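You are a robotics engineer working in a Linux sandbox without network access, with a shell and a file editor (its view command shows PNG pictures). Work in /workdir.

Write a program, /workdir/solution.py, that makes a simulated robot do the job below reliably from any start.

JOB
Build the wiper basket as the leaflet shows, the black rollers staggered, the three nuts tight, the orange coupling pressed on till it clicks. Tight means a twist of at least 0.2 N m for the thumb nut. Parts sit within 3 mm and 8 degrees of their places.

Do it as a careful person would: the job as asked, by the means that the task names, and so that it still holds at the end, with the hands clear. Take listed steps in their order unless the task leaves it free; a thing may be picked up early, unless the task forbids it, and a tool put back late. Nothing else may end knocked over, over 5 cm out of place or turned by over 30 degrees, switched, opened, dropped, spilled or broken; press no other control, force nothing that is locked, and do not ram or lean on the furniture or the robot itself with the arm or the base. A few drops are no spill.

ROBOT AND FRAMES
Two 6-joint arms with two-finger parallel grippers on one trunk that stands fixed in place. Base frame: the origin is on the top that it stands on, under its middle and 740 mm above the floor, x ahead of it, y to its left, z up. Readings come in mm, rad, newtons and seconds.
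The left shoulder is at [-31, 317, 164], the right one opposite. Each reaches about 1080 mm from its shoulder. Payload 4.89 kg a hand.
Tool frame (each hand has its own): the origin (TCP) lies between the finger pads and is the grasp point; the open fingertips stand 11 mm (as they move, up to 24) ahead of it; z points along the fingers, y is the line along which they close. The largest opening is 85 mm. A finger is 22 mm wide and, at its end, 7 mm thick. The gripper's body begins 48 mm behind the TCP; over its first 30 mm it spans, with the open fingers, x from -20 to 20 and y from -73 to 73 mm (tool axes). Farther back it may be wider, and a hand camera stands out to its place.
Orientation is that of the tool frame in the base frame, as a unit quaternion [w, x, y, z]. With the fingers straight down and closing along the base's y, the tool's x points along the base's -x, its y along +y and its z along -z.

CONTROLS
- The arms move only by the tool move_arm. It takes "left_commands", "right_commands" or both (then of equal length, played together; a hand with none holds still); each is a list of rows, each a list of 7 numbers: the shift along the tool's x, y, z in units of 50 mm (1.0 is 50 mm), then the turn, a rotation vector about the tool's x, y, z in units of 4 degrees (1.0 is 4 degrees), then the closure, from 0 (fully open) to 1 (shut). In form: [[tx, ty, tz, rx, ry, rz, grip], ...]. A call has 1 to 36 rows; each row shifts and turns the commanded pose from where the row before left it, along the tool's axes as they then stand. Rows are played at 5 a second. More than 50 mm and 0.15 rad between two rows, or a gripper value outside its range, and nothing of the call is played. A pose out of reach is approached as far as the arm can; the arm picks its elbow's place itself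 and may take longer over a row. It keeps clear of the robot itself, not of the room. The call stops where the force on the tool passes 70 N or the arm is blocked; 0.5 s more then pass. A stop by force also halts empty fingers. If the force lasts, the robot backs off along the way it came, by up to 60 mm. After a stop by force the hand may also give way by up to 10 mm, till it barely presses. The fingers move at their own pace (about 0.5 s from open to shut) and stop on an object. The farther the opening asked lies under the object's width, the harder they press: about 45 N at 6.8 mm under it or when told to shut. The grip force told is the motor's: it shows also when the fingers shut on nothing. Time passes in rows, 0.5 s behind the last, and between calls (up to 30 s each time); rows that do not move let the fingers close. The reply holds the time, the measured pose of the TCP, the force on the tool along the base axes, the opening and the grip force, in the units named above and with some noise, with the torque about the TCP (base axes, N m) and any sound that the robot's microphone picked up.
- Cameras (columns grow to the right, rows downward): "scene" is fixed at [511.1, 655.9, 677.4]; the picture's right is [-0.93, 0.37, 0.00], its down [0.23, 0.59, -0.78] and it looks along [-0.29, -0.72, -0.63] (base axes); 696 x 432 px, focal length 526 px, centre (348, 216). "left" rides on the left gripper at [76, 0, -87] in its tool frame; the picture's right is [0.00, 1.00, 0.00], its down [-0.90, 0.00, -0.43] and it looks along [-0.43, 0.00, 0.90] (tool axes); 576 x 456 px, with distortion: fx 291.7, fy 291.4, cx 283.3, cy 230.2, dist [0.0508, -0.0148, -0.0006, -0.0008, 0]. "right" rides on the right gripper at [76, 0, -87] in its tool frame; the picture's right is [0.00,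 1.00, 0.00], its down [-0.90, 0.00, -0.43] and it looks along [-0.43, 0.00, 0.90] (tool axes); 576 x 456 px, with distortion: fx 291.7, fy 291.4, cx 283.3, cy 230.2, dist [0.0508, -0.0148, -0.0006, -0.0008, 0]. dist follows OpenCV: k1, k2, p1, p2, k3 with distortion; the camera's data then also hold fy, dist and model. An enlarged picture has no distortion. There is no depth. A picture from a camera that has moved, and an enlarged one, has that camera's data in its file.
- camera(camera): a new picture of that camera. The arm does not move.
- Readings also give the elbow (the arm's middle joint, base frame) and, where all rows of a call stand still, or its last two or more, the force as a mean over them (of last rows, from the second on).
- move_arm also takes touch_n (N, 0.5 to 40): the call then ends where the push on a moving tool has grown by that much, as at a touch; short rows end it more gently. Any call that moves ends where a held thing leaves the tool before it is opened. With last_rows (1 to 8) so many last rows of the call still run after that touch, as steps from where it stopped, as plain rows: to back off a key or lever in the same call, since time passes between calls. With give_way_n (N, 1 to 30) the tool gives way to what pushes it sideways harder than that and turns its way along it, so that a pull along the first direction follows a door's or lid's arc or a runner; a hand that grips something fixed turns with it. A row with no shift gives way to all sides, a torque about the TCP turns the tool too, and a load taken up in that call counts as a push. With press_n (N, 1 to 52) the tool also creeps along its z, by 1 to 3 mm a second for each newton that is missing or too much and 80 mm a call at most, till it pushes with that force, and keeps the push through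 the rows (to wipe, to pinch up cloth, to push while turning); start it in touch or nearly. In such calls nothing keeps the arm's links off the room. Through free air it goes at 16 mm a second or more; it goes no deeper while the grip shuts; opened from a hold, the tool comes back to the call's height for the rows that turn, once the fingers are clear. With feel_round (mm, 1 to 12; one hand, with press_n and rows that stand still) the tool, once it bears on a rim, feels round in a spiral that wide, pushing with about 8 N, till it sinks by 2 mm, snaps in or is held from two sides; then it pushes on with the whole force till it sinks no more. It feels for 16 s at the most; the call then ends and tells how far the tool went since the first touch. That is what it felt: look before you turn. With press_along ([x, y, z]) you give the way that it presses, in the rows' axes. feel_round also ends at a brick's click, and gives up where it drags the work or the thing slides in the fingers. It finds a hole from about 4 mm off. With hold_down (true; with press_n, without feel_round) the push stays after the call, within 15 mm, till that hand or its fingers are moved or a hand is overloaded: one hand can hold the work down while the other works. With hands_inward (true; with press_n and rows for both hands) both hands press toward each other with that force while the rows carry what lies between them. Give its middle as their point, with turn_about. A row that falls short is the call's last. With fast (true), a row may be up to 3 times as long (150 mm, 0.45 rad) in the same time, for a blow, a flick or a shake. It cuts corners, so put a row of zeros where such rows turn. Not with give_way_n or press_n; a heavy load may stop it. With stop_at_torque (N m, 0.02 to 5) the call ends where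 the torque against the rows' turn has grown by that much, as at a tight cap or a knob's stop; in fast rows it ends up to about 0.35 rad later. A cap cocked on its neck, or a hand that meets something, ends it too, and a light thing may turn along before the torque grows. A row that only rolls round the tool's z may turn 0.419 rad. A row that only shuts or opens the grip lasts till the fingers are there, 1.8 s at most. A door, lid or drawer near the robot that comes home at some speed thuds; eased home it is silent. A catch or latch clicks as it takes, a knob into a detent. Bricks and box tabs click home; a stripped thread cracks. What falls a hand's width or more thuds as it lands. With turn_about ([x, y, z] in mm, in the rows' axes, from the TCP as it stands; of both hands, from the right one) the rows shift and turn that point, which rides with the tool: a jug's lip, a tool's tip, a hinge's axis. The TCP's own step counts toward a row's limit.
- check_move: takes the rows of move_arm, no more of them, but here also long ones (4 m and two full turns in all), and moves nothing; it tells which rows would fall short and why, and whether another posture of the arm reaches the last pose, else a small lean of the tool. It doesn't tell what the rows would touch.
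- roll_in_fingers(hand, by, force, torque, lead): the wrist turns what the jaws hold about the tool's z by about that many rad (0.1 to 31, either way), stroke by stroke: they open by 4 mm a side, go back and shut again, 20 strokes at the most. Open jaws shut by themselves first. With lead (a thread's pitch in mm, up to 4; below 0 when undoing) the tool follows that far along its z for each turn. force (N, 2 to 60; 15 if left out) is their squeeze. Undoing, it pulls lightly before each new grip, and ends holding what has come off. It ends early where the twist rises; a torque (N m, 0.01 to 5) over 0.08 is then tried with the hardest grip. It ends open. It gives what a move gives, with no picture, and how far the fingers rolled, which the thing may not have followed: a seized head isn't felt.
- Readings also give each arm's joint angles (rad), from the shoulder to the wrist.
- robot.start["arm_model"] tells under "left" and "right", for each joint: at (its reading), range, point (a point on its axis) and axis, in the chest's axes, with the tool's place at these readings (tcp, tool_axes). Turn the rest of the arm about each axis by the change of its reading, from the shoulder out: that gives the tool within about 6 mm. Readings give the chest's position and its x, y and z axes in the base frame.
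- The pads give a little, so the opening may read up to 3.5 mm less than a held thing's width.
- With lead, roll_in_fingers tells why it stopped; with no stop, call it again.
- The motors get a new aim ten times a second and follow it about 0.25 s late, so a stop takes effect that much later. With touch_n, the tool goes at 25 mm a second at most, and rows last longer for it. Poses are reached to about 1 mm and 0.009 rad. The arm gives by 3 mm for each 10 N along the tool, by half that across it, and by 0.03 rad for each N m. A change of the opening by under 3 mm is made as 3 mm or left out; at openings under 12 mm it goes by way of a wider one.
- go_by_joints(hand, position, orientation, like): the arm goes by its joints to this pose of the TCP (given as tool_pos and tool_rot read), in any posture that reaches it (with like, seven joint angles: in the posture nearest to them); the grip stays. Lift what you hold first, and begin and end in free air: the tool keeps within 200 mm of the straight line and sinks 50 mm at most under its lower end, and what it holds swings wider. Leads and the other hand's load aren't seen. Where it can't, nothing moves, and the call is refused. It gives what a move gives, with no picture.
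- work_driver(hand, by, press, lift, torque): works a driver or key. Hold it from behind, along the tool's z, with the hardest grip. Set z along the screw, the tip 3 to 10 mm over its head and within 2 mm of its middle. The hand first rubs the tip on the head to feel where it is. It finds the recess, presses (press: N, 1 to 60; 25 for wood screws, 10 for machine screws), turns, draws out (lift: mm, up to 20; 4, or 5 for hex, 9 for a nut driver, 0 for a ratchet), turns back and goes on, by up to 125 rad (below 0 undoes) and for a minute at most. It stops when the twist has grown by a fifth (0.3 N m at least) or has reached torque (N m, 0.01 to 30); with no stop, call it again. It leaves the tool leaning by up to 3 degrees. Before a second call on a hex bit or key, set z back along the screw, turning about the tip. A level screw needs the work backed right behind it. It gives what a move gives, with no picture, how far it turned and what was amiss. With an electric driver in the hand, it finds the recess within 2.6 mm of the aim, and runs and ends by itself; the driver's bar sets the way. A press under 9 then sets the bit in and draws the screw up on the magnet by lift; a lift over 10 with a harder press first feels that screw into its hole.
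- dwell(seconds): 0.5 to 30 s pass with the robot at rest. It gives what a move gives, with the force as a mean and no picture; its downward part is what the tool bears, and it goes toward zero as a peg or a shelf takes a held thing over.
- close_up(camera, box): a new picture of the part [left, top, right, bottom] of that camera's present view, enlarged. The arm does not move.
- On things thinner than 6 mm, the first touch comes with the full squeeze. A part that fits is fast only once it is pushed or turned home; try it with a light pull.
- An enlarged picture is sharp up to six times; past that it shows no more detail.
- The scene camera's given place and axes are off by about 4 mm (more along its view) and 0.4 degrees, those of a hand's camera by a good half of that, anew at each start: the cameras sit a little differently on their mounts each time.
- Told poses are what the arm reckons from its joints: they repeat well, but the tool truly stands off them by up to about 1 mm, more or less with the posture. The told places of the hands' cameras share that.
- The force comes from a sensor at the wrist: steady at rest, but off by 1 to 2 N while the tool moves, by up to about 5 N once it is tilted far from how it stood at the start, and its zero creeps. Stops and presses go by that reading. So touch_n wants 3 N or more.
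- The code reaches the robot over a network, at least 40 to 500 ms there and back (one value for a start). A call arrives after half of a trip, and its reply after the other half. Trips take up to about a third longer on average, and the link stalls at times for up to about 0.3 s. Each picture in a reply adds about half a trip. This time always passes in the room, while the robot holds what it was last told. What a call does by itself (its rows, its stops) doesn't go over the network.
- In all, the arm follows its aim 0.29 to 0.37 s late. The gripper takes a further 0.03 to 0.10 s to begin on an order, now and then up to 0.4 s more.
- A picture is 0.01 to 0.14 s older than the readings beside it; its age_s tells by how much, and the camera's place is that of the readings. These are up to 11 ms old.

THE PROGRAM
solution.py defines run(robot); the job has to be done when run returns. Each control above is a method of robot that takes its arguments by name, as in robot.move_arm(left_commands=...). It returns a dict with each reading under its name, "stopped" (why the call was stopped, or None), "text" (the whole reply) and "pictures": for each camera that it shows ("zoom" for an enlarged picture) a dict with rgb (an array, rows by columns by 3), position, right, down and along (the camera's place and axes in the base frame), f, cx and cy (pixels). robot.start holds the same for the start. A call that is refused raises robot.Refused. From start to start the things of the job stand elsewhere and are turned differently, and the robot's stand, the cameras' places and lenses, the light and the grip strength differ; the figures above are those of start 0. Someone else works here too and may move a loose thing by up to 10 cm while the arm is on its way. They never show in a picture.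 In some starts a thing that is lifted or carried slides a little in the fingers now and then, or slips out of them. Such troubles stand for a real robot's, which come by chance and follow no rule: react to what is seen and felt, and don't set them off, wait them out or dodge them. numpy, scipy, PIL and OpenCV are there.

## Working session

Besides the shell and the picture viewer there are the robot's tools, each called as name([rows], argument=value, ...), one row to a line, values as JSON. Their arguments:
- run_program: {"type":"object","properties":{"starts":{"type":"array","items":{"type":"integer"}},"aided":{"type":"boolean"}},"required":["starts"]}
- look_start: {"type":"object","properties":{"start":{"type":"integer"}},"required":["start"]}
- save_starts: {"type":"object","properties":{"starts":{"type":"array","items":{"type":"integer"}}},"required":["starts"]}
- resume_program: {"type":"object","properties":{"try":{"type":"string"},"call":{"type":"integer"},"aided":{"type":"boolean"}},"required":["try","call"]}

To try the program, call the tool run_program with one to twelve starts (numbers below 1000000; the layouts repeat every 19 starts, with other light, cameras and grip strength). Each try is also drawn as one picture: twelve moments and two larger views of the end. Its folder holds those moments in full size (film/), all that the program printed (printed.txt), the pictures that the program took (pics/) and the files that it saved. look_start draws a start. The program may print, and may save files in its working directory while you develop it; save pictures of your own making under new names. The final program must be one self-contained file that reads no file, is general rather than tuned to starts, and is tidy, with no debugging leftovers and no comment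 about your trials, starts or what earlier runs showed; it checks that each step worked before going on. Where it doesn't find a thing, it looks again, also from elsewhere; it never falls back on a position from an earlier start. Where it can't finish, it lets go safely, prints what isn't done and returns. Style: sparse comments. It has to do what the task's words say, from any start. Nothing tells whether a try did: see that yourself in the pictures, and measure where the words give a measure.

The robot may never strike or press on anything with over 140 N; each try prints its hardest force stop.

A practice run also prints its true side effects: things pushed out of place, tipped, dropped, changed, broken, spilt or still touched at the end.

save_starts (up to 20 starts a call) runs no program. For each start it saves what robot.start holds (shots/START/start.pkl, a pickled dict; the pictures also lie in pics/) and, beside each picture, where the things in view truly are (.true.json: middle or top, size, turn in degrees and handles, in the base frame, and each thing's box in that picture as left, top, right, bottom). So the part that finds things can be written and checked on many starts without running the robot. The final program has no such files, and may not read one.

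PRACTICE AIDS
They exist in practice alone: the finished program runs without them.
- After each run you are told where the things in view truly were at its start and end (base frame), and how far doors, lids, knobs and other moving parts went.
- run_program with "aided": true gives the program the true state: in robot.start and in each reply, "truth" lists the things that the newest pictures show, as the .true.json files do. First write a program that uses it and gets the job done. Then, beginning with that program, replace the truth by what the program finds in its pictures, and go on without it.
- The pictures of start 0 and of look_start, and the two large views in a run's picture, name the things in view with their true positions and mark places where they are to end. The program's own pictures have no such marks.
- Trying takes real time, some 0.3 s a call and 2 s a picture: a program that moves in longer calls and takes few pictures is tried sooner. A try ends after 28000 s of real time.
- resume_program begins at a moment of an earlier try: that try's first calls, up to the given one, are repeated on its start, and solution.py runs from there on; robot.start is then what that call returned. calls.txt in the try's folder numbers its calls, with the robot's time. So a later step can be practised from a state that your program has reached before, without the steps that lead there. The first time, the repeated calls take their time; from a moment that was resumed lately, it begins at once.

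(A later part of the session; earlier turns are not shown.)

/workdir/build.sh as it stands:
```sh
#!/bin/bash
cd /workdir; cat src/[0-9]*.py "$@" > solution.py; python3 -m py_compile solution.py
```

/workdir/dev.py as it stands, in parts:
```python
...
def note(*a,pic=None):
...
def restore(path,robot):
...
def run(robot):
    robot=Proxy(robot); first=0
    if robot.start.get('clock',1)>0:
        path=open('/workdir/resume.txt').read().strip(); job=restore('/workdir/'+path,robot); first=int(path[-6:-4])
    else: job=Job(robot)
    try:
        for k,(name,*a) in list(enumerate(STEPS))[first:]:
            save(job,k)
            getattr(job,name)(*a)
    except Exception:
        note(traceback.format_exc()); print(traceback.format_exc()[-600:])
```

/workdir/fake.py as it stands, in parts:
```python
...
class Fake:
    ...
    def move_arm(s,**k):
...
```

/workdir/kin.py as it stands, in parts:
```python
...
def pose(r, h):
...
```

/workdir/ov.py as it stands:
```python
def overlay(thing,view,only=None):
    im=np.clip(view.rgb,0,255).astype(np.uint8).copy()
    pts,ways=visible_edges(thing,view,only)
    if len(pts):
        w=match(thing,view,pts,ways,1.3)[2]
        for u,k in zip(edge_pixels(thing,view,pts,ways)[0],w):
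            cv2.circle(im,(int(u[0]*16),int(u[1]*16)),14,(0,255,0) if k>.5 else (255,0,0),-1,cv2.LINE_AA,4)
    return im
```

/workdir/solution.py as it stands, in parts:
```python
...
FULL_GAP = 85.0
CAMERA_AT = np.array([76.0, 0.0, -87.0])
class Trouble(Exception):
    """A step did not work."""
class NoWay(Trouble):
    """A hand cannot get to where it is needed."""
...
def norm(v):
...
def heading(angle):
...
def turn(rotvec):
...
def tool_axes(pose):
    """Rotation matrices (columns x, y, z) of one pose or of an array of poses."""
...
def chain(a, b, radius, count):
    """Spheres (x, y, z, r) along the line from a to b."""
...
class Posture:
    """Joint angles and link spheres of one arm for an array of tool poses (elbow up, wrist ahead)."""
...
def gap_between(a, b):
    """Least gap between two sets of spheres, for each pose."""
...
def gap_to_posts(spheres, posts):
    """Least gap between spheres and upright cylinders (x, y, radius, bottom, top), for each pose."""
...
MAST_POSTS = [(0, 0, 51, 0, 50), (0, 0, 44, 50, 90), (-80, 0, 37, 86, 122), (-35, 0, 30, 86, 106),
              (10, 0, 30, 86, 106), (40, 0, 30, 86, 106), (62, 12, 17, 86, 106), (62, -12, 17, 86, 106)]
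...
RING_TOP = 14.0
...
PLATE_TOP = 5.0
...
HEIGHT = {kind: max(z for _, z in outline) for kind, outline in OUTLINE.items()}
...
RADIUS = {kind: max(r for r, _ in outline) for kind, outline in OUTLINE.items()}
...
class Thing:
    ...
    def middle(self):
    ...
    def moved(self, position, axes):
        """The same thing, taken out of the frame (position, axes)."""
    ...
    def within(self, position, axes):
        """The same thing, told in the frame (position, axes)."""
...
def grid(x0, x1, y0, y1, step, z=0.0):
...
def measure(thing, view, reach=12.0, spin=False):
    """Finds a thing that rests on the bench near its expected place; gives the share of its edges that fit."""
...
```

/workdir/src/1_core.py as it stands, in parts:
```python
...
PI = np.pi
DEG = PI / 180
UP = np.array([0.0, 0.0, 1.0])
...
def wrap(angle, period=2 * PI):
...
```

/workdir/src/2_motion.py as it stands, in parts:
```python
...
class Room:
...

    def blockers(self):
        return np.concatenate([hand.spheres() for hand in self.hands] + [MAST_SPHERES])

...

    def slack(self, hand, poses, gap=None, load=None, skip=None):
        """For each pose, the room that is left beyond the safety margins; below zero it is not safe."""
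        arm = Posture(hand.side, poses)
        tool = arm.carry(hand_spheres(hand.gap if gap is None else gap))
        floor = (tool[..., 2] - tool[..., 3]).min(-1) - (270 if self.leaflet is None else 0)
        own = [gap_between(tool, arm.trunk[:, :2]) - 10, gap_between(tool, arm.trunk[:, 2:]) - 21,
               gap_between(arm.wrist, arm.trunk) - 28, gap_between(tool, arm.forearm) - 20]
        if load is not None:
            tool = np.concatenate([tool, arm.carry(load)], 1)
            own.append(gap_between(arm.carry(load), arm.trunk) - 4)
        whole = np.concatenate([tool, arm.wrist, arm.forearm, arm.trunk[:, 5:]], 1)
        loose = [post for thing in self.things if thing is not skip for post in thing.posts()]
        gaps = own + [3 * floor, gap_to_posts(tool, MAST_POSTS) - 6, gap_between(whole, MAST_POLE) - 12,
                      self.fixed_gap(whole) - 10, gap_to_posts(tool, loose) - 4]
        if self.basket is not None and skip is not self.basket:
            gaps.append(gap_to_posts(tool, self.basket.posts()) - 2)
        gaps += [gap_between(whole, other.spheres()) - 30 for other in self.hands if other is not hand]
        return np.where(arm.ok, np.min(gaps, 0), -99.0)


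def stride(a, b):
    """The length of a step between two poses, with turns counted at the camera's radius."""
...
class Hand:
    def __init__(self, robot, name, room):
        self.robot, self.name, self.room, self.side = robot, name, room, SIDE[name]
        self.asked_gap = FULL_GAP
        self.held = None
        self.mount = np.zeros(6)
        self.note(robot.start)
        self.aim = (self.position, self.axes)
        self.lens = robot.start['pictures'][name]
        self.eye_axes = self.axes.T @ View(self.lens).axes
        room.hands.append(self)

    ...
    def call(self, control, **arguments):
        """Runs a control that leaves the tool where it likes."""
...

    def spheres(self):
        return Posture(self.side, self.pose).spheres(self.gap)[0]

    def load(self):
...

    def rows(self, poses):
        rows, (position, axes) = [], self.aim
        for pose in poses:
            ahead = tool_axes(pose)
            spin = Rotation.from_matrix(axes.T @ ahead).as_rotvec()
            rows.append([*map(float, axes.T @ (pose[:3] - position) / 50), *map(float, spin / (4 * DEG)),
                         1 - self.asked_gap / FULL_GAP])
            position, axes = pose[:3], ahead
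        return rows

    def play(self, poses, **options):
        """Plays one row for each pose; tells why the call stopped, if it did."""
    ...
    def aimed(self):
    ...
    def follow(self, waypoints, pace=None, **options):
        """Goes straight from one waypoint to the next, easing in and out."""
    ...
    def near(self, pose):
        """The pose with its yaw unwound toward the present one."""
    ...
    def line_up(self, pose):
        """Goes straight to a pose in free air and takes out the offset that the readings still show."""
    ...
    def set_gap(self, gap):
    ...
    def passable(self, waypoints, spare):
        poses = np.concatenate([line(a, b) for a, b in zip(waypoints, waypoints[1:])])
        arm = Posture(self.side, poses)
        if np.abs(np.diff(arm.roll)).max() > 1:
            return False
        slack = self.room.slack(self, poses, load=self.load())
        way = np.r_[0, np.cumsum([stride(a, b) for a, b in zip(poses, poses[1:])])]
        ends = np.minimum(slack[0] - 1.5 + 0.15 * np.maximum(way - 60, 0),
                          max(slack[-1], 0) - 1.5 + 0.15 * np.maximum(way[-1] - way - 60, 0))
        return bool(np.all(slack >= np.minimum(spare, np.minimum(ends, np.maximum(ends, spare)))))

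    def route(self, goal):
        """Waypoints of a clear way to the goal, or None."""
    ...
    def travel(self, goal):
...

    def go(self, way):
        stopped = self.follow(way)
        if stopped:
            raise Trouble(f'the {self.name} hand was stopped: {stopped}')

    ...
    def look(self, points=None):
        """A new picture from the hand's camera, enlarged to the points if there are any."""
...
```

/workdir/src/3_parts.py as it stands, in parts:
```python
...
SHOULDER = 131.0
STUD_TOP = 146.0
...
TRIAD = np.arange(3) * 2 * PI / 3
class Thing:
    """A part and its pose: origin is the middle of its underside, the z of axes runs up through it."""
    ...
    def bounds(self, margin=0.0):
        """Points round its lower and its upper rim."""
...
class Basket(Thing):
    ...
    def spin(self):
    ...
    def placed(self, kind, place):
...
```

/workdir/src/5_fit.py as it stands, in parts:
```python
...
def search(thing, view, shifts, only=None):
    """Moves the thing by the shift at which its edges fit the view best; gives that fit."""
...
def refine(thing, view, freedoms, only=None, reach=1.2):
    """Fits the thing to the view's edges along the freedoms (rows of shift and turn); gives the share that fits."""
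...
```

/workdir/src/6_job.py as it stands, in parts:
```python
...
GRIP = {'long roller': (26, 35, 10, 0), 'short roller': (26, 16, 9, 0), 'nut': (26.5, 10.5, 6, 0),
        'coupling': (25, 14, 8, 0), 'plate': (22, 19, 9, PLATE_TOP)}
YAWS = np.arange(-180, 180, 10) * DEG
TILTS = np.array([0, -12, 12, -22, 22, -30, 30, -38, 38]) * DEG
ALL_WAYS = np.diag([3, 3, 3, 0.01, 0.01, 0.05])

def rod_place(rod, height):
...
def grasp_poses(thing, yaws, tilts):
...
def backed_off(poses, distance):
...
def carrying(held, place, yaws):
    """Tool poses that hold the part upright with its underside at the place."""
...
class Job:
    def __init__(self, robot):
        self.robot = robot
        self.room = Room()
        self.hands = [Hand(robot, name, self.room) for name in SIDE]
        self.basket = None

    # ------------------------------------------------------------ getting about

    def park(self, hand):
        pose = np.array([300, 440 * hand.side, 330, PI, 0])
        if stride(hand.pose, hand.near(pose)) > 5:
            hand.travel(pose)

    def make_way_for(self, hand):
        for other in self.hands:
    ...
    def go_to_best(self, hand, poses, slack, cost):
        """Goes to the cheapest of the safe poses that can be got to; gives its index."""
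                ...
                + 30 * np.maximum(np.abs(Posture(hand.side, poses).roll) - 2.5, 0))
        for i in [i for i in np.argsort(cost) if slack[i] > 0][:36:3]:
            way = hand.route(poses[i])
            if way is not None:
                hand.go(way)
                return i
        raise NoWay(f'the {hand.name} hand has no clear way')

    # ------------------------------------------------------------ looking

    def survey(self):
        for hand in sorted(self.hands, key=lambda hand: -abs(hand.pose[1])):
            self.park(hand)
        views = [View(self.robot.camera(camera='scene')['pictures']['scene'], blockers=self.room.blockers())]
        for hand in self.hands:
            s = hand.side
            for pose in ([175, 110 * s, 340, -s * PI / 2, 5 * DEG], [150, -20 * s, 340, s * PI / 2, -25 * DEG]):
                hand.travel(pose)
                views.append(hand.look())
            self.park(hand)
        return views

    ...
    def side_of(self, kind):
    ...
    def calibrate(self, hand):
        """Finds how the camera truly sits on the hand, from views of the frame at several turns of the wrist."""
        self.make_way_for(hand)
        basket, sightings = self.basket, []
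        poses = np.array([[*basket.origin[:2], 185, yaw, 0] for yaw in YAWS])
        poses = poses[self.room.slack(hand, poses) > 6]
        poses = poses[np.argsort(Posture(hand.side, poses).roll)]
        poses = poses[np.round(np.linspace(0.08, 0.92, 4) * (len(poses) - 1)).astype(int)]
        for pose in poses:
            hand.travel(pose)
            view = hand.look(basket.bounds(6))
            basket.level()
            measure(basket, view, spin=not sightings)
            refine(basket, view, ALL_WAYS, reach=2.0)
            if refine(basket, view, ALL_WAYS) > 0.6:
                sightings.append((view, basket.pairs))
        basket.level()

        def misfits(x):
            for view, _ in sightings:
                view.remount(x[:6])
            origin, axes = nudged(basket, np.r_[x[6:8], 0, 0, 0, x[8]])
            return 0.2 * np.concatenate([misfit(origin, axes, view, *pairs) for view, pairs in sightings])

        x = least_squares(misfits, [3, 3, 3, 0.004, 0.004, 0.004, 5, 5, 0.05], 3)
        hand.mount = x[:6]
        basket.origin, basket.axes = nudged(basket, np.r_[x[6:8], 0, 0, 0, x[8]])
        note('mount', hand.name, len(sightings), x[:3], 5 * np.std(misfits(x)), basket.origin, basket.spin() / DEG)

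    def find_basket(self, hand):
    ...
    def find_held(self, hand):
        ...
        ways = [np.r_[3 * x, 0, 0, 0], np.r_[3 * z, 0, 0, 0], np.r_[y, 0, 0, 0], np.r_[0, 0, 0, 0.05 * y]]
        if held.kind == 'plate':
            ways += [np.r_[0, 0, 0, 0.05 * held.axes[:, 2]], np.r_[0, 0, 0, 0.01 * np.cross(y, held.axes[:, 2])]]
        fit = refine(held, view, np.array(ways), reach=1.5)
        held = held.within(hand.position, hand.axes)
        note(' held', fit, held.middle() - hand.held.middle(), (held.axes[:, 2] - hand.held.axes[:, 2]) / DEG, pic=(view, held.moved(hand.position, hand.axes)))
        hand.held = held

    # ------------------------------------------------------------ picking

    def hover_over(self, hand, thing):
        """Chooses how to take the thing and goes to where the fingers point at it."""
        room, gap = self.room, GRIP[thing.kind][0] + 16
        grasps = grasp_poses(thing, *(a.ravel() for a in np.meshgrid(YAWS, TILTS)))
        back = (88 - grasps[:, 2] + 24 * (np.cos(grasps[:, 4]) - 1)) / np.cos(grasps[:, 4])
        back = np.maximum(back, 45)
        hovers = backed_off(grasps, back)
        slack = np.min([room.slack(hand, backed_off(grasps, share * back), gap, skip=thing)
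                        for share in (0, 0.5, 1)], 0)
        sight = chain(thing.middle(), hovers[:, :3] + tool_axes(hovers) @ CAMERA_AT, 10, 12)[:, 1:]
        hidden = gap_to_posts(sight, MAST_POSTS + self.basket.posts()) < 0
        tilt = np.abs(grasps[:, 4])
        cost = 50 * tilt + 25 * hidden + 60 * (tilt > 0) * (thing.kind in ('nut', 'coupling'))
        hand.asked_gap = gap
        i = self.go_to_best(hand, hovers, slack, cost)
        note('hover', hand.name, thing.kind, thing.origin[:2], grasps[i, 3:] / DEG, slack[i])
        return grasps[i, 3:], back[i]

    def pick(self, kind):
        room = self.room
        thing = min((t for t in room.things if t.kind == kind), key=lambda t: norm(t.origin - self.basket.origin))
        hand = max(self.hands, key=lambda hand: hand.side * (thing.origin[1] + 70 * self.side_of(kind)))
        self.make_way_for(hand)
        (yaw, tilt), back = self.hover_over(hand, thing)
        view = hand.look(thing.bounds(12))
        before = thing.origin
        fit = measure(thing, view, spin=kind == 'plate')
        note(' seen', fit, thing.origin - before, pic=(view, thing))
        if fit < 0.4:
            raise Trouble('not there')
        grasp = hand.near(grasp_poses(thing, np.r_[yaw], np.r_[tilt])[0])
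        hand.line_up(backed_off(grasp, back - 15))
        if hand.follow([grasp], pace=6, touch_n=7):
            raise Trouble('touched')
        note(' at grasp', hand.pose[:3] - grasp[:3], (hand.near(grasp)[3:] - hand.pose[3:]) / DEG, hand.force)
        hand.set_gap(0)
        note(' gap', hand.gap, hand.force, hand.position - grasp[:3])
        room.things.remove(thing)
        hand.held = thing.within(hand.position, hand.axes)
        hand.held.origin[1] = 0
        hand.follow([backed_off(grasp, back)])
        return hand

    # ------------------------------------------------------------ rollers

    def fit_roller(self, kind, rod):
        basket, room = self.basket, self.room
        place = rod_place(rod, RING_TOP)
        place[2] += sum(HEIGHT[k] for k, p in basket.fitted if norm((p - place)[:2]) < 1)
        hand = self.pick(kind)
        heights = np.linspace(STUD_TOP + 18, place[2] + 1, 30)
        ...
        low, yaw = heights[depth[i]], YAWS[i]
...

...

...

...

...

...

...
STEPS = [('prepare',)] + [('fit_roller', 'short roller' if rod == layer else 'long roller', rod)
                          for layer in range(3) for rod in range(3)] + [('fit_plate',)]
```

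```bash
cd /workdir && echo runs/013_start2/ck_10.pkl > resume.txt && cat > exp.py <<'EOF'

def nut_on(self):
    basket,room=self.basket,self.room
    hand=self.pick('nut'); rod=1
    def at(z,yaws): return carrying(hand.held,basket.placed('nut',rod_place(rod,z)).origin,yaws)
    mid=basket.spin()+TRIAD[rod]+np.array([0,PI])
    slack=np.min([room.slack(hand,at(SHOULDER+6,mid+a*DEG),35) for a in(-42,0,42)],0)
    i=self.go_to_best(hand,at(STUD_TOP+22,mid+42*DEG),slack+5,0); note('nut',mid/DEG,slack,i,hand.pose)
    self.find_held(hand); self.find_basket(hand)
    yaw=hand.pose[3]+wrap(basket.spin()+TRIAD[rod]+42*DEG-hand.pose[3],PI)
    hand.line_up(at(STUD_TOP+3,yaw)); z0=at(STUD_TOP,yaw)
    note(' entry',hand.pose[:3]-z0[:3],hand.force,hand.held.origin)
    s=hand.follow([at(STUD_TOP-8,yaw)],pace=1,touch_n=4)
    note(' touch',hand.pose[:3]-z0[:3],hand.force,hand.torque)
    self.z0=z0; self.hand=hand; self.find_held(hand)
def strokes(self):
    hand,z0=self.hand,self.z0
    def show(t): note(t,hand.pose[:3]-z0[:3],(hand.pose[3]-z0[3])/DEG,hand.gap,hand.force,hand.torque*100)
    p=hand.aimed()
    hand.play([p]*4,press_n=5); show('press'); note(hand.reply['text'][:300])
    p=hand.aimed()
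    hand.play([p-[0,0,0,a*DEG,0] for a in np.linspace(7,84,12)]+[p-[0,0,0,84*DEG,0]]*3,press_n=5); show('turned')
    self.find_held(hand)
    hand.play([hand.aimed()]*3); show('rest')
    hand.set_gap(34); show('open')
    def see():
        n=Thing('nut',self.basket.placed('nut',rod_place(1,STUD_TOP-3)).origin); held,hand.held=hand.held,None
        v=hand.look(n.bounds(6)); search(n,v,np.outer(np.arange(-8,4,.5),UP)); f=refine(n,v,np.diag([1,1,3,.03,.03,0])[:5]); hand.held=held
        note('  nut at',f,(n.origin-self.basket.origin)@self.basket.axes-rod_place(1,0),n.axes[:2,2]/DEG,pic=(v,n))
    see()
    for k in range(6):
        p=hand.aimed(); hand.play([p+[0,0,0,a*DEG,0] for a in(21,42,63,84,84)]); hand.set_gap(24); show(' shut')
        p=hand.aimed(); hand.play([p-[0,0,0,a*DEG,0] for a in(21,42,63,84,84,84)],stop_at_torque=.1); show(' turned')
        hand.set_gap(34)
        if k%2: see()
Job.nut_on=nut_on; Job.strokes=strokes
STEPS+=[('nut_on',),('strokes',)]
EOF
./build.sh dev.py exp.py
```

```text
(no output)
```

resume_program(try="runs/013_start2", call=170)

```text
start 2: the program ran to its end; ended at 484 s after 40 calls; force stops 0; side effects: none; picture: runs/014_start2/film.png
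truly, at the start (base frame, mm): wiper frame middle [208.0, 20.0, 73.0], turned -108.0 degrees; long roller middle [314.0, 300.0, 23.0], turned -93.0 degrees; long roller middle [295.0, 171.0, 23.0], turned -68.0 degrees; long roller middle [216.0, 171.0, 23.0], turned -79.0 degrees; short roller middle [39.0, 268.0, 13.0], turned -110.0 degrees; long roller middle [15.0, 161.0, 23.0], turned -102.0 degrees; long roller middle [152.0, 179.0, 23.0], turned -104.0 degrees; short roller middle [96.0, 53.0, 13.0], turned -85.0 degrees; top plate middle [212.0, -176.0, 20.0], turned -86.0 degrees; thumb nut middle [100.0, -44.0, 8.0], turned -106.0 degrees; thumb nut middle [125.0, -174.0, 8.0], turned -80.0 degrees; thumb nut middle [66.0, -288.0, 8.0], turned -125.0 degrees; drive coupling middle [237.0, -309.0, 16.0], turned -114.0 degrees; leaflet middle [452.0, 27.0, 133.0], turned -90.0 degrees
truly, at the end (base frame, mm): wiper frame middle [205.0, 16.0, 73.0], turned -117.0 degrees; short roller middle [208.0, -21.0, 72.0], turned -111.0 degrees; long roller middle [173.0, 32.0, 107.0], turned -102.0 degrees; long roller middle [173.0, 32.0, 62.0], turned -78.0 degrees; long roller middle [207.0, -21.0, 37.0], turned -80.0 degrees; long roller middle [208.0, -21.0, 107.0], turned -110.0 degrees; short roller middle [173.0, 32.0, 27.0], turned -107.0 degrees; top plate middle [205.0, 15.0, 151.0], turned -117.0 degrees; thumb nut middle [207.0, -20.0, 150.0], turned 14.0 degrees; thumb nut middle [125.0, -174.0, 8.0], turned -80.0 degrees; thumb nut middle [66.0, -288.0, 8.0], turned -125.0 degrees; drive coupling middle [237.0, -309.0, 16.0], turned -114.0 degrees; leaflet middle [452.0, 27.0, 133.0], turned -90.0 degrees
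^^^^^^^^^^^
  File "solution.py", line 276, in play
    self.note(self.robot.move_arm(**{self.name + '_commands': self.rows(poses)}, **options))
              ~~~~~~~~~~~~~~~~~~~^^^^^^^^^^^^^^^^^^^^^^^^^^^^^^^^^^^^^^^^^^^^^^^^^^^^^^^^^^
  File "solution.py", line 1190, in f
    x=getattr(s.r,n)(**k); CLOCK[0]=x.get('clock',CLOCK[0]); CALLS[0]+=1
    return self._answer()
           ~~~~~~~~~~~~^^
Refused: row 1 steps farther than a row can; nothing moved
```

```bash
cd /workdir && sed -n '/step 11/,$p' runs/014_start2/log.txt | cut -c1-250
```

```text
439 === step 11 last move call 18
446 hover right nut [98.3 -44.3] [120.0 -22.0] 14.82
446  seen 0.85 [1.4 0.1 0.0] #5
451  at grasp [1.1 -0.3 1.0] [-0.1 -0.4] [-0.6 -1.3 0.2]
453  gap 26.80 [-0.8 -1.4 0.5] [1.1 -0.4 1.0]
465 nut [281.9 461.9] [-3.7 -99.0] 0 [208.6 -11.6 199.1 -0.6 -0.4]
465  held 0.78 [0.3 0.5 -0.3] [-0.3 0.0 -0.1] #6
465  basket 0.87 [-0.1 0.3 -0.4] 0.30 [-0.2 0.2] #7
471  entry [0.4 -0.2 2.6] [-0.4 -1.8 -2.4] [-3.6 0.5 30.4]
473    ! move_arm stopped in row 10 (right hand): the force on the tool changed by as much as {}
473  touch [0.4 -0.4 -3.3] [-0.2 -2.3 -0.9] [0.3 -0.1 0.1]
473  held 0.75 [-0.0 0.2 -0.2] [-0.8 0.0 -0.3] #8
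473 === step 12 last move call 32
476 press [0.4 -0.3 -3.3] -0.10 26.80 [-3.2 -3.0 4.5] [23.0 -10.0 8.0]
476 clock: 475.5
left_tool_pos: [299.5, 440.4, 330.9]
left_tool_rot: [0.002, 0.0, 1.0, 0.0]
left_contact_force: [-0.9, -0.4, 0.2]
left_mean force: [-0.84, -0.37, 0.35]
left_wrist_torque: [0.04, -0.13, -0.02]
left_finger_gap: 38.7
left_gripper_force: 0.0
left_joint angles: [-0.679, -0.726, 0.0, 2.063, 1.
480 turned [2.1 -2.2 -3.8] -83.80 26.80 [2.9 -7.6 6.3] [-9.0 12.0 1.0]
480  held 0.78 [0.8 -0.5 -0.1] [1.1 -0.0 0.4] #9
482 rest [2.0 -2.2 -3.9] -83.79 26.80 [3.4 -7.5 5.9] [-17.0 1.0 -4.0]
483 open [2.0 -2.2 -3.9] -83.95 34.10 [0.8 -0.9 -0.4] [8.0 16.0 -6.0]
483   nut at 0.20 [-2.1 -2.7 138.3] [-7.1 -2.2] #10
483 Traceback (most recent call last):
  File "solution.py", line 1213, in run
    getattr(job,name)(*a)
    ~~~~~~~~~~~~~~~~~^^^^
  File "solution.py", line 1247, in strokes
    p=hand.aimed(); hand.play([p+[0,0,0,a*DEG,0] for a in(21,42,63,84,84)]); hand.set_gap(24); show(' shut')
                    ~~~~~~~~~^^^^^^^^^^^^^^^^^^^^^^^^^^^^^^^^^^^^^^^^^^^^^^
  File "solution.py", line 276, in play
    self.note(self.robot.move_arm(**{self.name + '_commands': self.rows(poses)}, **options))
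              ~~~~~~~~~~~~~~~~~~~^^^^^^^^^^^^^^^^^^^^^^^^^^^^^^^^^^^^^^^^^^^^^^^^^^^^^^^^^^
  File "solution.py", line 1190, in f
    x=getattr(s.r,n)(**k); CLOCK[0]=x.get('clock',CLOCK[0]); CALLS[0]+=1
    return self._answer()
           ~~~~~~~~~~~~^^
Refused: row 1 steps farther than a row can; nothing moved
```

```bash
cd /workdir && echo runs/014_start2/ck_11.pkl > resume.txt && sed -n 186,190p runs/014_start2/calls.txt; head -3 runs/014_start2/calls.txt; python3 - <<'EOF'
s=open('exp.py').read()
s=s.replace("    hand=self.pick('nut'); rod=1","""    near=[t for t in room.things if t.kind=='nut' and t.origin[1]>-100][0]; near.kind='coupling'
    hand=self.pick('nut'); rod=1; near.kind='nut'""")
s=s.replace("; note(hand.reply['text'][:300])","")
s=s.replace("p=hand.aimed(); hand.play([p+[0,0,0,a*DEG,0] for a in(21,42,63,84,84)])","hand.roll([21,21,21,21,0])").replace("p=hand.aimed(); hand.play([p-[0,0,0,a*DEG,0] for a in(21,42,63,84,84,84)],stop_at_torque=.1)","hand.roll([-21,-21,-21,-21,0,0],stop_at_torque=.1)")
s+='''
def roll(self,steps,**o):
    p=self.aimed(); self.call('move_arm',**{self.name+'_commands':[[0,0,0,0,0,-a/4,1-self.asked_gap/85] for a in steps]},**o)
Hand.roll=roll
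'''
open('exp.py','w').write(s)
EOF
./build.sh dev.py exp.py
```

```text
186 435.6 s move_arm
187 437.1 s move_arm
188 439.1 s move_arm
189 439.3 s close_up
190 445.9 s move_arm
1 2.5 s move_arm
2 6.6 s move_arm
3 6.8 s camera
```

resume_program(try="runs/014_start2", call=188)

```text
start 2: the program ran to its end; ended at 480 s after 20 calls; force stops 0; side effects: none; picture: runs/015_start2/film.png
truly, at the start (base frame, mm): wiper frame middle [208.0, 20.0, 73.0], turned -108.0 degrees; long roller middle [314.0, 300.0, 23.0], turned -93.0 degrees; long roller middle [295.0, 171.0, 23.0], turned -68.0 degrees; long roller middle [216.0, 171.0, 23.0], turned -79.0 degrees; short roller middle [39.0, 268.0, 13.0], turned -110.0 degrees; long roller middle [15.0, 161.0, 23.0], turned -102.0 degrees; long roller middle [152.0, 179.0, 23.0], turned -104.0 degrees; short roller middle [96.0, 53.0, 13.0], turned -85.0 degrees; top plate middle [212.0, -176.0, 20.0], turned -86.0 degrees; thumb nut middle [100.0, -44.0, 8.0], turned -106.0 degrees; thumb nut middle [125.0, -174.0, 8.0], turned -80.0 degrees; thumb nut middle [66.0, -288.0, 8.0], turned -125.0 degrees; drive coupling middle [237.0, -309.0, 16.0], turned -114.0 degrees; leaflet middle [452.0, 27.0, 133.0], turned -90.0 degrees
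truly, at the end (base frame, mm): wiper frame middle [210.0, 20.0, 73.0], turned -107.0 degrees; short roller middle [218.0, -16.0, 72.0], turned -100.0 degrees; long roller middle [175.0, 30.0, 107.0], turned -92.0 degrees; long roller middle [175.0, 30.0, 62.0], turned -68.0 degrees; long roller middle [218.0, -16.0, 37.0], turned -70.0 degrees; short roller middle [236.0, 44.0, 117.0], turned -109.0 degrees; long roller middle [218.0, -16.0, 107.0], turned -99.0 degrees; long roller middle [236.0, 44.0, 82.0], turned -104.0 degrees; long roller middle [236.0, 44.0, 37.0], turned -105.0 degrees; short roller middle [175.0, 30.0, 27.0], turned -97.0 degrees; top plate middle [209.0, 20.0, 151.0], turned -107.0 degrees; thumb nut middle [100.0, -44.0, 8.0], turned -106.0 degrees; thumb nut middle [218.0, -15.0, 150.0], turned 21.0 degrees; thumb nut middle [66.0, -288.0, 8.0], turned -125.0 degrees; drive coupling middle [237.0, -309.0, 16.0], turned -114.0 degrees; leaflet middle [452.0, 27.0, 133.0], turned -90.0 degrees
^^^^^^^^^^^
  File "solution.py", line 276, in play
    self.note(self.robot.move_arm(**{self.name + '_commands': self.rows(poses)}, **options))
              ~~~~~~~~~~~~~~~~~~~^^^^^^^^^^^^^^^^^^^^^^^^^^^^^^^^^^^^^^^^^^^^^^^^^^^^^^^^^^
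  File "solution.py", line 1190, in f
    x=getattr(s.r,n)(**k); CLOCK[0]=x.get('clock',CLOCK[0]); CALLS[0]+=1
    return self._answer()
           ~~~~~~~~~~~~^^
Refused: row 1 steps farther than a row can; nothing moved
```

```bash
cd /workdir && sed -n '/step 11/,$p' runs/015_start2/log.txt | cut -c1-200
```

```text
0 === step 11 last move call 0
443 hover right nut [123.0 -175.0] [140.0 12.0] 13.61
443  seen 0.81 [1.8 -0.3 0.0] #1
449  at grasp [0.8 -0.0 0.1] [0.1 -0.2] [-0.6 -1.3 -1.2]
450  gap 26.80 [-0.7 -1.2 -1.2] [0.7 -0.0 0.1]
460 nut [281.9 461.9] [1.4 -99.0] 0 [217.3 -18.4 197.0 -0.6 0.2]
460  held 0.77 [0.6 0.4 -0.4] [-0.2 -0.0 0.0] #2
460  basket 0.82 [0.4 0.2 -0.2] -0.01 [-0.2 0.2] #3
465  entry [0.3 -0.3 3.2] [-0.4 -1.2 0.0] [3.5 0.4 28.2]
467    ! move_arm stopped in row 9 (right hand): the force on the tool changed by as much as  {}
467  touch [0.3 -0.7 -3.1] [-0.6 -1.7 0.5] [0.1 -0.1 -0.0]
467  held 0.74 [-0.2 0.1 0.6] [0.0 -0.0 -0.0] #4
467 === step 12 last move call 11
469 press [0.3 -0.7 -3.1] -0.11 26.80 [-0.5 -4.6 3.0] [4.0 -6.0 -2.0]
473 turned [-1.1 -0.7 -3.8] -84.03 26.80 [-3.7 -2.9 2.8] [16.0 -2.0 6.0]
473  held 0.79 [0.5 0.1 -1.0] [-0.2 0.0 0.0] #5
475 rest [-1.1 -0.7 -3.8] -84.03 26.80 [-3.7 -2.8 3.0] [14.0 -4.0 6.0]
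477 open [-1.1 -0.7 -3.9] -84.03 33.50 [-0.4 -1.4 -0.3] [18.0 -9.0 2.0]
477   nut at 0.79 [-1.7 -0.7 142.6] [-0.0 0.2] #6
480 Traceback (most recent call last):
  File "solution.py", line 1213, in run
    getattr(job,name)(*a)
    ~~~~~~~~~~~~~~~~~^^^^
  File "solution.py", line 1248, in strokes
    hand.roll([21,21,21,21,0]); hand.set_gap(24); show(' shut')
                                ~~~~~~~~~~~~^^^^
  File "solution.py", line 334, in set_gap
    return self.play([self.aimed()] * 2)
           ~~~~~~~~~^^^^^^^^^^^^^^^^^^^^
  File "solution.py", line 276, in play
    self.note(self.robot.move_arm(**{self.name + '_commands': self.rows(poses)}, **options))
              ~~~~~~~~~~~~~~~~~~~^^^^^^^^^^^^^^^^^^^^^^^^^^^^^^^^^^^^^^^^^^^^^^^^^^^^^^^^^^
  File "solution.py", line 1190, in f
    x=getattr(s.r,n)(**k); CLOCK[0]=x.get('clock',CLOCK[0]); CALLS[0]+=1
    return self._answer()
           ~~~~~~~~~~~~^^
Refused: row 1 steps farther than a row can; nothing moved
```

```bash
cd /workdir && python3 - <<'EOF'
s=open('src/2_motion.py').read()
s=s.replace('''    def slack(self, hand, poses, gap=None, load=None, skip=None):
        """For each pose, the room that is left beyond the safety margins; below zero it is not safe."""
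''','''    def slack(self, hand, poses, gap=None, load=None, skip=None, now=False):
        """For each pose, the room that is left beyond the safety margins; below zero it is not safe.

        The other hand counts as parked, unless the question is for now.
        """
        shape, poses = np.shape(poses)[:-1], np.reshape(poses, (-1, 5))
''')
s=s.replace('''        gaps += [gap_between(whole, other.spheres()) - 30 for other in self.hands if other is not hand]
        return np.where(arm.ok, np.min(gaps, 0), -99.0)''','''        other = self.other(hand)
        gaps.append(gap_between(whole, other.spheres(other.pose if now else other.parking)) - 22)
        self.why = gaps
        return np.where(arm.ok, np.min(gaps, 0), -99.0).reshape(shape)''')
s=s.replace('''    def blockers(self):
        return np.concatenate([hand.spheres() for''','''    def other(self, hand):
        return next(other for other in self.hands if other is not hand)

    def blockers(self):
        return np.concatenate([hand.spheres(hand.pose) for''')
s=s.replace('''    def spheres(self):
        return Posture(self.side, self.pose).spheres(self.gap)[0]''','''    def spheres(self, pose):
        return Posture(self.side, pose).spheres(self.gap)[0]''')
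s=s.replace("poses, load=self.load())","poses, load=self.load(), now=True)")
s=s.replace("        self.held = None\n        self.mount","        self.parking = np.array([300, 440 * self.side, 330, PI, 0])\n        self.held = None\n        self.mount")
s=s.replace('''        return self.play([self.aimed()] * 2)
''','''        self.note(self.robot.move_arm(**{self.name + '_commands': [self.row()] * 2}))
''')
s=s.replace('''    def rows(self, poses):''','''    def row(self, shift=(0, 0, 0), spin=(0, 0, 0), gap=None):
        closure = 1 - (self.asked_gap if gap is None else gap) / FULL_GAP
        return [float(value) for value in np.r_[np.divide(shift, 50), np.divide(spin, 4 * DEG), closure]]

    def rows(self, poses):''')
s=s.replace('''            rows.append([*map(float, axes.T @ (pose[:3] - position) / 50), *map(float, spin / (4 * DEG)),
                         1 - self.asked_gap / FULL_GAP])
''','''            rows.append(self.row(axes.T @ (pose[:3] - position), spin))
''')
s=s.replace('''    def go(self, way):''','''    def travel_to_best(self, poses, slack, cost=0):
        """Goes to the cheapest of the safe poses that can be got to; gives its index."""
        cost = self.effort(poses, slack) + cost
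        for i in [i for i in np.argsort(cost) if slack[i] > 0][:30]:
            way = self.route(poses[i])
            if way is not None:
                self.go(way)
                return i
        raise NoWay(f'the {self.name} hand has no clear way')

    def effort(self, poses, slack):
        return (2.5 * np.maximum(14 - slack, 0) + 4 * np.abs(wrap(poses[:, 3] - self.pose[3]))
                + 30 * np.maximum(np.abs(Posture(self.side, poses).roll) - 2.5, 0))

    def park(self):
        if stride(self.pose, self.near(self.parking)) > 5:
            self.travel(self.parking)

    def go(self, way):''')
open('src/2_motion.py','w').write(s)

s=open('src/6_job.py').read()
a=s.index("    # ------------------------------------------------------------ getting about"); b=s.index("    # ------------------------------------------------------------ looking")
s=s[:a]+s[b:]
s=s.replace("self.park(hand)","hand.park()").replace("self.make_way_for(hand)","self.room.other(hand).park()")
a=s.index("    # ------------------------------------------------------------ picking")
s=s[:a]+'''    # ------------------------------------------------------------ picking

    def grips(self, hand, thing, yaws, tilts):
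        """For each way of taking the thing: the grasp, the pose that points the fingers at it, and the slack."""
        grasps = grasp_poses(thing, yaws, tilts)
        lean = np.cos(tilts)
        hovers = backed_off(grasps, np.maximum((64 - grasps[:, 2]) / lean + 24, 45))
        slack = self.room.slack(hand, np.linspace(grasps, hovers, 3), GRIP[thing.kind][0] + CLEAR, skip=thing)
        return grasps, hovers, slack.min(0)

    def best_grips(self, hand, thing, suits):
        """The best few safe ways of taking the thing that suit what follows, as (yaw, tilt)."""
        grasps, hovers, slack = self.grips(hand, thing, *(a.ravel() for a in np.meshgrid(YAWS, TILTS)))
        sight = chain(thing.middle(), hovers[:, :3] + tool_axes(hovers) @ CAMERA_AT, 10, 12)[:, 1:]
        hidden = gap_to_posts(sight, MAST_POSTS + self.basket.posts()) < 0
        cost = hand.effort(hovers, slack) + 50 * np.abs(grasps[:, 4]) + 25 * hidden
        verdicts, chosen = {}, []
        for grasp in grasps[[i for i in np.argsort(cost) if slack[i] > 1]]:
            key = tuple(grasp[3 if thing.kind == 'plate' else 4:])
            if key not in verdicts:
                verdicts[key] = suits(hand, thing.within(grasp[:3], tool_axes(grasp)))
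            if verdicts[key]:
                chosen.append(grasp[3:])
            if len(chosen) == 12 or chosen and len(verdicts) > 5:
                break
        return np.array(chosen)

    def hands_for(self, thing):
        return sorted(self.hands, key=lambda hand: -hand.side * (thing.origin[1] + 70 * self.side_of(thing.kind)))

    def choose(self, kind, suits):
        things = sorted((t for t in self.room.things if t.kind == kind), key=lambda t: norm(t.origin - self.basket.origin))
        for test in (suits, lambda hand, held: True):
            for thing in things:
                for hand in self.hands_for(thing):
                    ways = self.best_grips(hand, thing, test)
                    if len(ways):
                        return hand, thing, ways
        raise NoWay(f'no {kind} is in reach')

    def pick(self, hand, thing, ways):
        room = self.room
        room.other(hand).park()
        hand.asked_gap = GRIP[thing.kind][0] + CLEAR
        _, hovers, slack = self.grips(hand, thing, *ways.T)
        i = hand.travel_to_best(hovers, slack, 100 * np.arange(len(ways)))
        note('hover', hand.name, thing.kind, thing.origin[:2], ways[i] / DEG, slack[i])
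        view = hand.look(thing.bounds(12))
        before = thing.origin
        fit = measure(thing, view, spin=thing.kind == 'plate')
        note(' seen', fit, thing.origin - before, pic=(view, thing))
        if fit < 0.4:
            raise Trouble('not there')
        grasp, hover, slack = (a[0] for a in self.grips(hand, thing, *ways[i, :, None]))
        grasp, hover = hand.near(grasp), hand.near(hover)
        hand.line_up(hover + 0.3 * (grasp - hover))
        if hand.follow([grasp], pace=6, touch_n=7):
            raise Trouble('touched')
        hand.set_gap(0)
        note(' gap', hand.gap, hand.force, hand.position - grasp[:3])
        room.things.remove(thing)
        hand.held = thing.within(hand.position, hand.axes)
        hand.held.origin[1] = 0
        hand.go([hover])

    def set_aside(self, hand, suits):
        """Stands the held part on a free spot from which it can be taken in a way that suits."""
        room, kind = self.room, hand.held.kind
        spots = grid(140, 331, -240, 241, 20.0).reshape(-1, 3)
        posts = MAST_POSTS + [post for thing in room.things + [self.basket] for post in thing.posts()]
        free = gap_to_posts(np.c_[spots + 2 * UP, np.full(len(spots), RADIUS[kind])][:, None], posts)
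        cost = norm(spots - self.basket.origin - [60, 0, 0]) + 0.3 * norm(spots - hand.position) + 6 * np.maximum(65 - free, 0)
        for spot in spots[[i for i in np.argsort(cost) if free[i] > 30]][:40]:
            paths = np.array([carrying(hand.held, spot + z * UP, YAWS) for z in (60, 30, 0)])
            slack = room.slack(hand, paths, hand.gap + CLEAR).min(0)
            if slack.max() > 4 and any(len(self.best_grips(h, Thing(kind, spot), suits)) for h in self.hands):
                break
        else:
            raise NoWay(f'there is no free spot for the {kind}')
        yaw = YAWS[hand.travel_to_best(paths[0], slack)]
        note('aside', spot, yaw / DEG)
        self.find_held(hand)
        above, low, down = (hand.near(carrying(hand.held, spot + z * UP, yaw)) for z in (60, 6, -3))
        if hand.follow([low], pace=6, touch_n=7):
            raise Trouble('touched')
        hand.follow([down], pace=1, touch_n=3)
        thing = hand.held.moved(hand.position, hand.axes)
        note(' down', thing.origin - spot, hand.force)
        room.things.append(Thing(kind, thing.origin * [1, 1, 0], turn(np.arctan2(*thing.axes[1::-1, 0]) * UP)))
        hand.held = None
        hand.set_gap(hand.gap + CLEAR)
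        hand.go([above])

    def fetch(self, kind, options):
        """Takes a part and brings it to where it can be fitted from; gives the hand and the yaw for that."""
        def suits(hand, held):
            return options(hand, held)[1].max() > 1

        for _ in range(3):
            hand, thing, ways = self.choose(kind, suits)
            self.pick(hand, thing, ways)
            poses, slack, cost = options(hand, hand.held)
            if slack.max() > 0:
                i = hand.travel_to_best(poses, slack, cost)
                note('ready', hand.pose[3:] / DEG, slack[i])
                self.find_held(hand)
                self.find_basket(hand)
                return hand
            self.set_aside(hand, suits)
        raise NoWay(f'the {kind} cannot be brought to its place')

    def on_rod(self, held, rod, height, yaws):
        return carrying(held, self.basket.placed(held.kind, rod_place(rod, height)).origin, yaws)

    # ------------------------------------------------------------ rollers

    def roller_depths(self, hand, held, rod, seat, yaws):
        """For each yaw, how far down the rod the hand can take the roller, and the slack above the rod."""
        heights = np.linspace(STUD_TOP + 18, seat + 1, 20)
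        paths = np.array([self.on_rod(held, rod, z, yaws) for z in heights])
        slack = np.minimum(*(self.room.slack(hand, paths, 26 + more) for more in (0, 12)))
        slack = np.minimum.accumulate(slack)
        return heights[np.maximum((slack > 1).sum(0) - 1, 0)], slack[0]

    def fit_roller(self, kind, rod):
        basket = self.basket
        place = rod_place(rod, RING_TOP)
        place[2] += sum(HEIGHT[k] for k, p in basket.fitted if norm((p - place)[:2]) < 1)

        def options(hand, held):
            lows, slack = self.roller_depths(hand, held, rod, place[2], YAWS)
            return self.on_rod(held, rod, STUD_TOP + 18, YAWS), np.where(lows < place[2] + 66, slack, -1), lows

        hand = self.fetch(kind, options)
        yaw = hand.aimed()[3]
        low = self.roller_depths(hand, hand.held, rod, place[2], [yaw])[0][0]
        top, entry, down = (self.on_rod(hand.held, rod, z, yaw) for z in (STUD_TOP + 18, STUD_TOP + 5, low))
        hand.line_up(entry)
        note(' entry', hand.pose[:3] - entry[:3], hand.force, 'fall', low - place[2])
        stopped = hand.follow([down], pace=5, touch_n=12)
        note(' down', hand.pose[:3] - down[:3], hand.force)
        if stopped:
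            raise Trouble('stuck')
        hand.held = None
        hand.set_gap(hand.gap + 12)
        hand.go([top])
        basket.fitted.append((kind, place))
        self.find_basket(hand)

    # ------------------------------------------------------------ plate

    def plate_yaws(self, held):
        """The three yaws at which the held plate's holes match the rods."""
        hole = tool_axes(carrying(held, np.zeros(3), 0.0)) @ held.axes[:, 0]
        return self.basket.spin() - np.arctan2(hole[1], hole[0]) + TRIAD

    def fit_plate(self):
        basket, room = self.basket, self.room

        def options(hand, held):
            yaws = self.plate_yaws(held)
            looks, above, down = (carrying(held, basket.at(z), yaws) for z in (STUD_TOP + 25, STUD_TOP + 25, SHOULDER))
            looks[:, :3] -= 75 * heading(yaws)
            slack = room.slack(hand, [looks, above], 22, held.spheres()).min(0)
            return looks, np.minimum(slack, room.slack(hand, down, 22 + CLEAR)), 0

        hand = self.fetch('plate', options)
        yaw = hand.pose[3] + wrap(self.plate_yaws(hand.held)[0] - hand.pose[3], 2 * PI / 3)

        def at(z):
            return carrying(hand.held, basket.at(z), yaw)

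        top = at(STUD_TOP + 25)
        hand.go([top])
        hand.line_up(at(STUD_TOP + 4))
        note(' entry', hand.pose[:3] - at(STUD_TOP + 4)[:3], hand.force)
        hand.follow([at(SHOULDER - 3)], pace=1.6, touch_n=7)
        note(' down', hand.pose[:3] - at(SHOULDER)[:3], hand.force, hand.torque)
        if hand.pose[2] - at(SHOULDER)[2] > 2.5:
            raise Trouble('stuck')
        hand.held = None
        hand.set_gap(hand.gap + CLEAR)
        hand.go([top])
        basket.fitted.append(('plate', SHOULDER * UP))
        self.find_basket(hand)

    # ------------------------------------------------------------ nuts

    def start_nut(self, rod):
        def options(hand, held):
            yaws = self.basket.spin() + TRIAD[rod] + np.array([0, PI])
            sweep = self.on_rod(held, rod, SHOULDER + PLATE_TOP, yaws + np.linspace(-SWING, SWING, 5)[:, None])
            slack = self.room.slack(hand, sweep, 34, skip=self.basket).min(0)
            steady = np.abs(np.diff(Posture(hand.side, sweep.reshape(-1, 5)).roll.reshape(5, 2), axis=0)).max(0) < 1
            upright = abs(sweep[0, 0, 4]) < 2 * DEG
            return self.on_rod(held, rod, STUD_TOP + 22, yaws + SWING), np.where(steady & upright, slack, -1), 0

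        hand = self.fetch('nut', options)
        yaw = hand.pose[3] + wrap(self.basket.spin() + TRIAD[rod] + SWING - hand.pose[3], PI)
        entry, top, down = (self.on_rod(hand.held, rod, STUD_TOP + z, yaw) for z in (3, 0, -8))
        hand.line_up(entry)
        note(' entry', hand.pose[:3] - entry[:3], hand.force, hand.held.origin)
        hand.follow([down], pace=1, touch_n=4)
        note(' touch', hand.pose[:3] - top[:3], hand.force, hand.torque)
        self.z0 = top; self.hand = hand


STEPS = [('prepare',)] + [('fit_roller', 'short roller' if rod == layer else 'long roller', rod)
                          for layer in range(3) for rod in range(3)] + [('fit_plate',), ('start_nut', 1)]
'''
s=s.replace("ALL_WAYS =","CLEAR = 16\nSWING = 42 * DEG\nALL_WAYS =")
open('src/6_job.py','w').write(s)
s=open('exp.py').read()
s=s[s.index("def strokes"):].replace("Job.nut_on=nut_on; ","").replace("('nut_on',),","")
open('exp.py','w').write('\n'+s)
s=open('dev.py').read()
s=s.replace("first=int(path[-6:-4])","first=int(path[-6:-4])\n        for h in job.hands: h.parking=np.array([300,440*h.side,330,PI,0])")
s=s.replace("""print(traceback.format_exc()[-600:])""","""print(traceback.format_exc()[-200:])""")
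s=s.replace("note(traceback.format_exc());","note('FAILED',traceback.format_exc()[-700:]);")
open('dev.py','w').write(s)
EOF
./build.sh dev.py exp.py
cat > off.py <<'EOF'
import sys,time,os
src=open('/workdir/solution.py').read(); exec(src)
def note(*a,pic=None): print(*map(fmt,a))
def ck(path): return restore(path,None)
WHY='t-foot t-trunk w-trunk t-fore floor mastposts pole fixed loose basket other'.split()
EOF
cat > t.py <<'EOF'
exec(open('off.py').read())
job=ck('runs/013_start3/ck_02.pkl')
for h in job.hands: h.parking=np.array([300,440*h.side,330,PI,0])
t=job.room.things[0]
for tilt in (0,-22,22):
  g=grasp_poses(Thing('long roller',[0,0,0]),np.r_[0.],np.r_[tilt*DEG])[0]; held=Thing('long roller',[0,0,0]).within(g[:3],tool_axes(g))
  for h in job.hands:
    t0=time.time(); lows,s=job.roller_depths(h,held,1,14,YAWS); print(tilt,h.name,lows.min().round(),s.max().round(1),round(time.time()-t0,2))
    s=job.room.slack(h,job.on_rod(held,1,164,YAWS),26); W=np.array(job.room.why); print('   ',[WHY[i] for i in W.argmin(0)][::3],s[::3].round())
EOF
python3 t.py
```

```text
0 left 54.0 32.0 0.36
    ['fixed', 'fixed', 'fixed', 'fixed', 'fixed', 'fixed', 'fixed', 'fixed', 'fixed', 'fixed', 'fixed', 'fixed'] [ 32.  32.  32.  32. -99.  32.  32.  32.  32.  32.  32.  32.]
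0 right 54.0 8.1 0.24
    ['other', 'other', 'other', 'other', 'other', 'other', 'other', 'other', 'other', 'other', 'other', 'other'] [ -9. -12.   3.  -2. -10.  -3.  -9. -12.   3. -31. -49. -27.]
-22 left 15.0 40.8 0.25
    ['basket', 'basket', 'fixed', 'fixed', 'fixed', 'basket', 'basket', 'pole', 'basket', 'fixed', 'fixed', 'basket'] [ 41.  41.  -1. -17. -99.  41.  41.  27.  41.  40.  31.  41.]
-22 right 46.0 18.5 0.26
    ['other', 'other', 'other', 'other', 'other', 'other', 'other', 'other', 'other', 'other', 'other', 'other'] [  9. -15. -15. -35. -54. -72. -59. -15.  19.   4.  -2.   1.]
22 left 31.0 40.8 0.29
    ['basket', 'pole', 'pole', 'fixed', 'fixed', 'basket', 'basket', 'basket', 'fixed', 'fixed', 'fixed', 'basket'] [ 41.  12.  25.  40. -99.  41.  41.  41.  -1. -17.  30.  41.]
22 right 46.0 31.4 0.31
    ['other', 'other', 'pole', 'other', 'other', 'other', 'other', 'other', 'other', 'other', 'other', 'other'] [-59. -15.  25.  31.  31.  31.   9. -15. -99. -60. -62. -72.]
```

resume_program(try="runs/014_start2", call=188)

```text
start 2: the program ran to its end; ended at 567 s after 59 calls; force stops 0; side effects: none; picture: runs/016_start2/film.png
truly, at the start (base frame, mm): wiper frame middle [208.0, 20.0, 73.0], turned -108.0 degrees; long roller middle [314.0, 300.0, 23.0], turned -93.0 degrees; long roller middle [295.0, 171.0, 23.0], turned -68.0 degrees; long roller middle [216.0, 171.0, 23.0], turned -79.0 degrees; short roller middle [39.0, 268.0, 13.0], turned -110.0 degrees; long roller middle [15.0, 161.0, 23.0], turned -102.0 degrees; long roller middle [152.0, 179.0, 23.0], turned -104.0 degrees; short roller middle [96.0, 53.0, 13.0], turned -85.0 degrees; top plate middle [212.0, -176.0, 20.0], turned -86.0 degrees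; thumb nut middle [100.0, -44.0, 8.0], turned -106.0 degrees; thumb nut middle [125.0, -174.0, 8.0], turned -80.0 degrees; thumb nut middle [66.0, -288.0, 8.0], turned -125.0 degrees; drive coupling middle [237.0, -309.0, 16.0], turned -114.0 degrees; leaflet middle [452.0, 27.0, 133.0], turned -90.0 degrees
truly, at the end (base frame, mm): wiper frame middle [209.0, 19.0, 73.0], turned -108.0 degrees; short roller middle [217.0, -17.0, 72.0], turned -101.0 degrees; long roller middle [174.0, 30.0, 107.0], turned -93.0 degrees; long roller middle [175.0, 30.0, 62.0], turned -68.0 degrees; long roller middle [217.0, -17.0, 37.0], turned -71.0 degrees; long roller middle [217.0, -17.0, 107.0], turned -101.0 degrees; short roller middle [174.0, 30.0, 27.0], turned -97.0 degrees; top plate middle [209.0, 19.0, 151.0], turned -108.0 degrees; thumb nut middle [217.0, -16.0, 149.0], turned 82.0 degrees; thumb nut middle [125.0, -174.0, 8.0], turned -80.0 degrees; thumb nut middle [66.0, -288.0, 8.0], turned -125.0 degrees; drive coupling middle [237.0, -309.0, 16.0], turned -114.0 degrees; leaflet middle [452.0, 27.0, 133.0], turned -90.0 degrees
```

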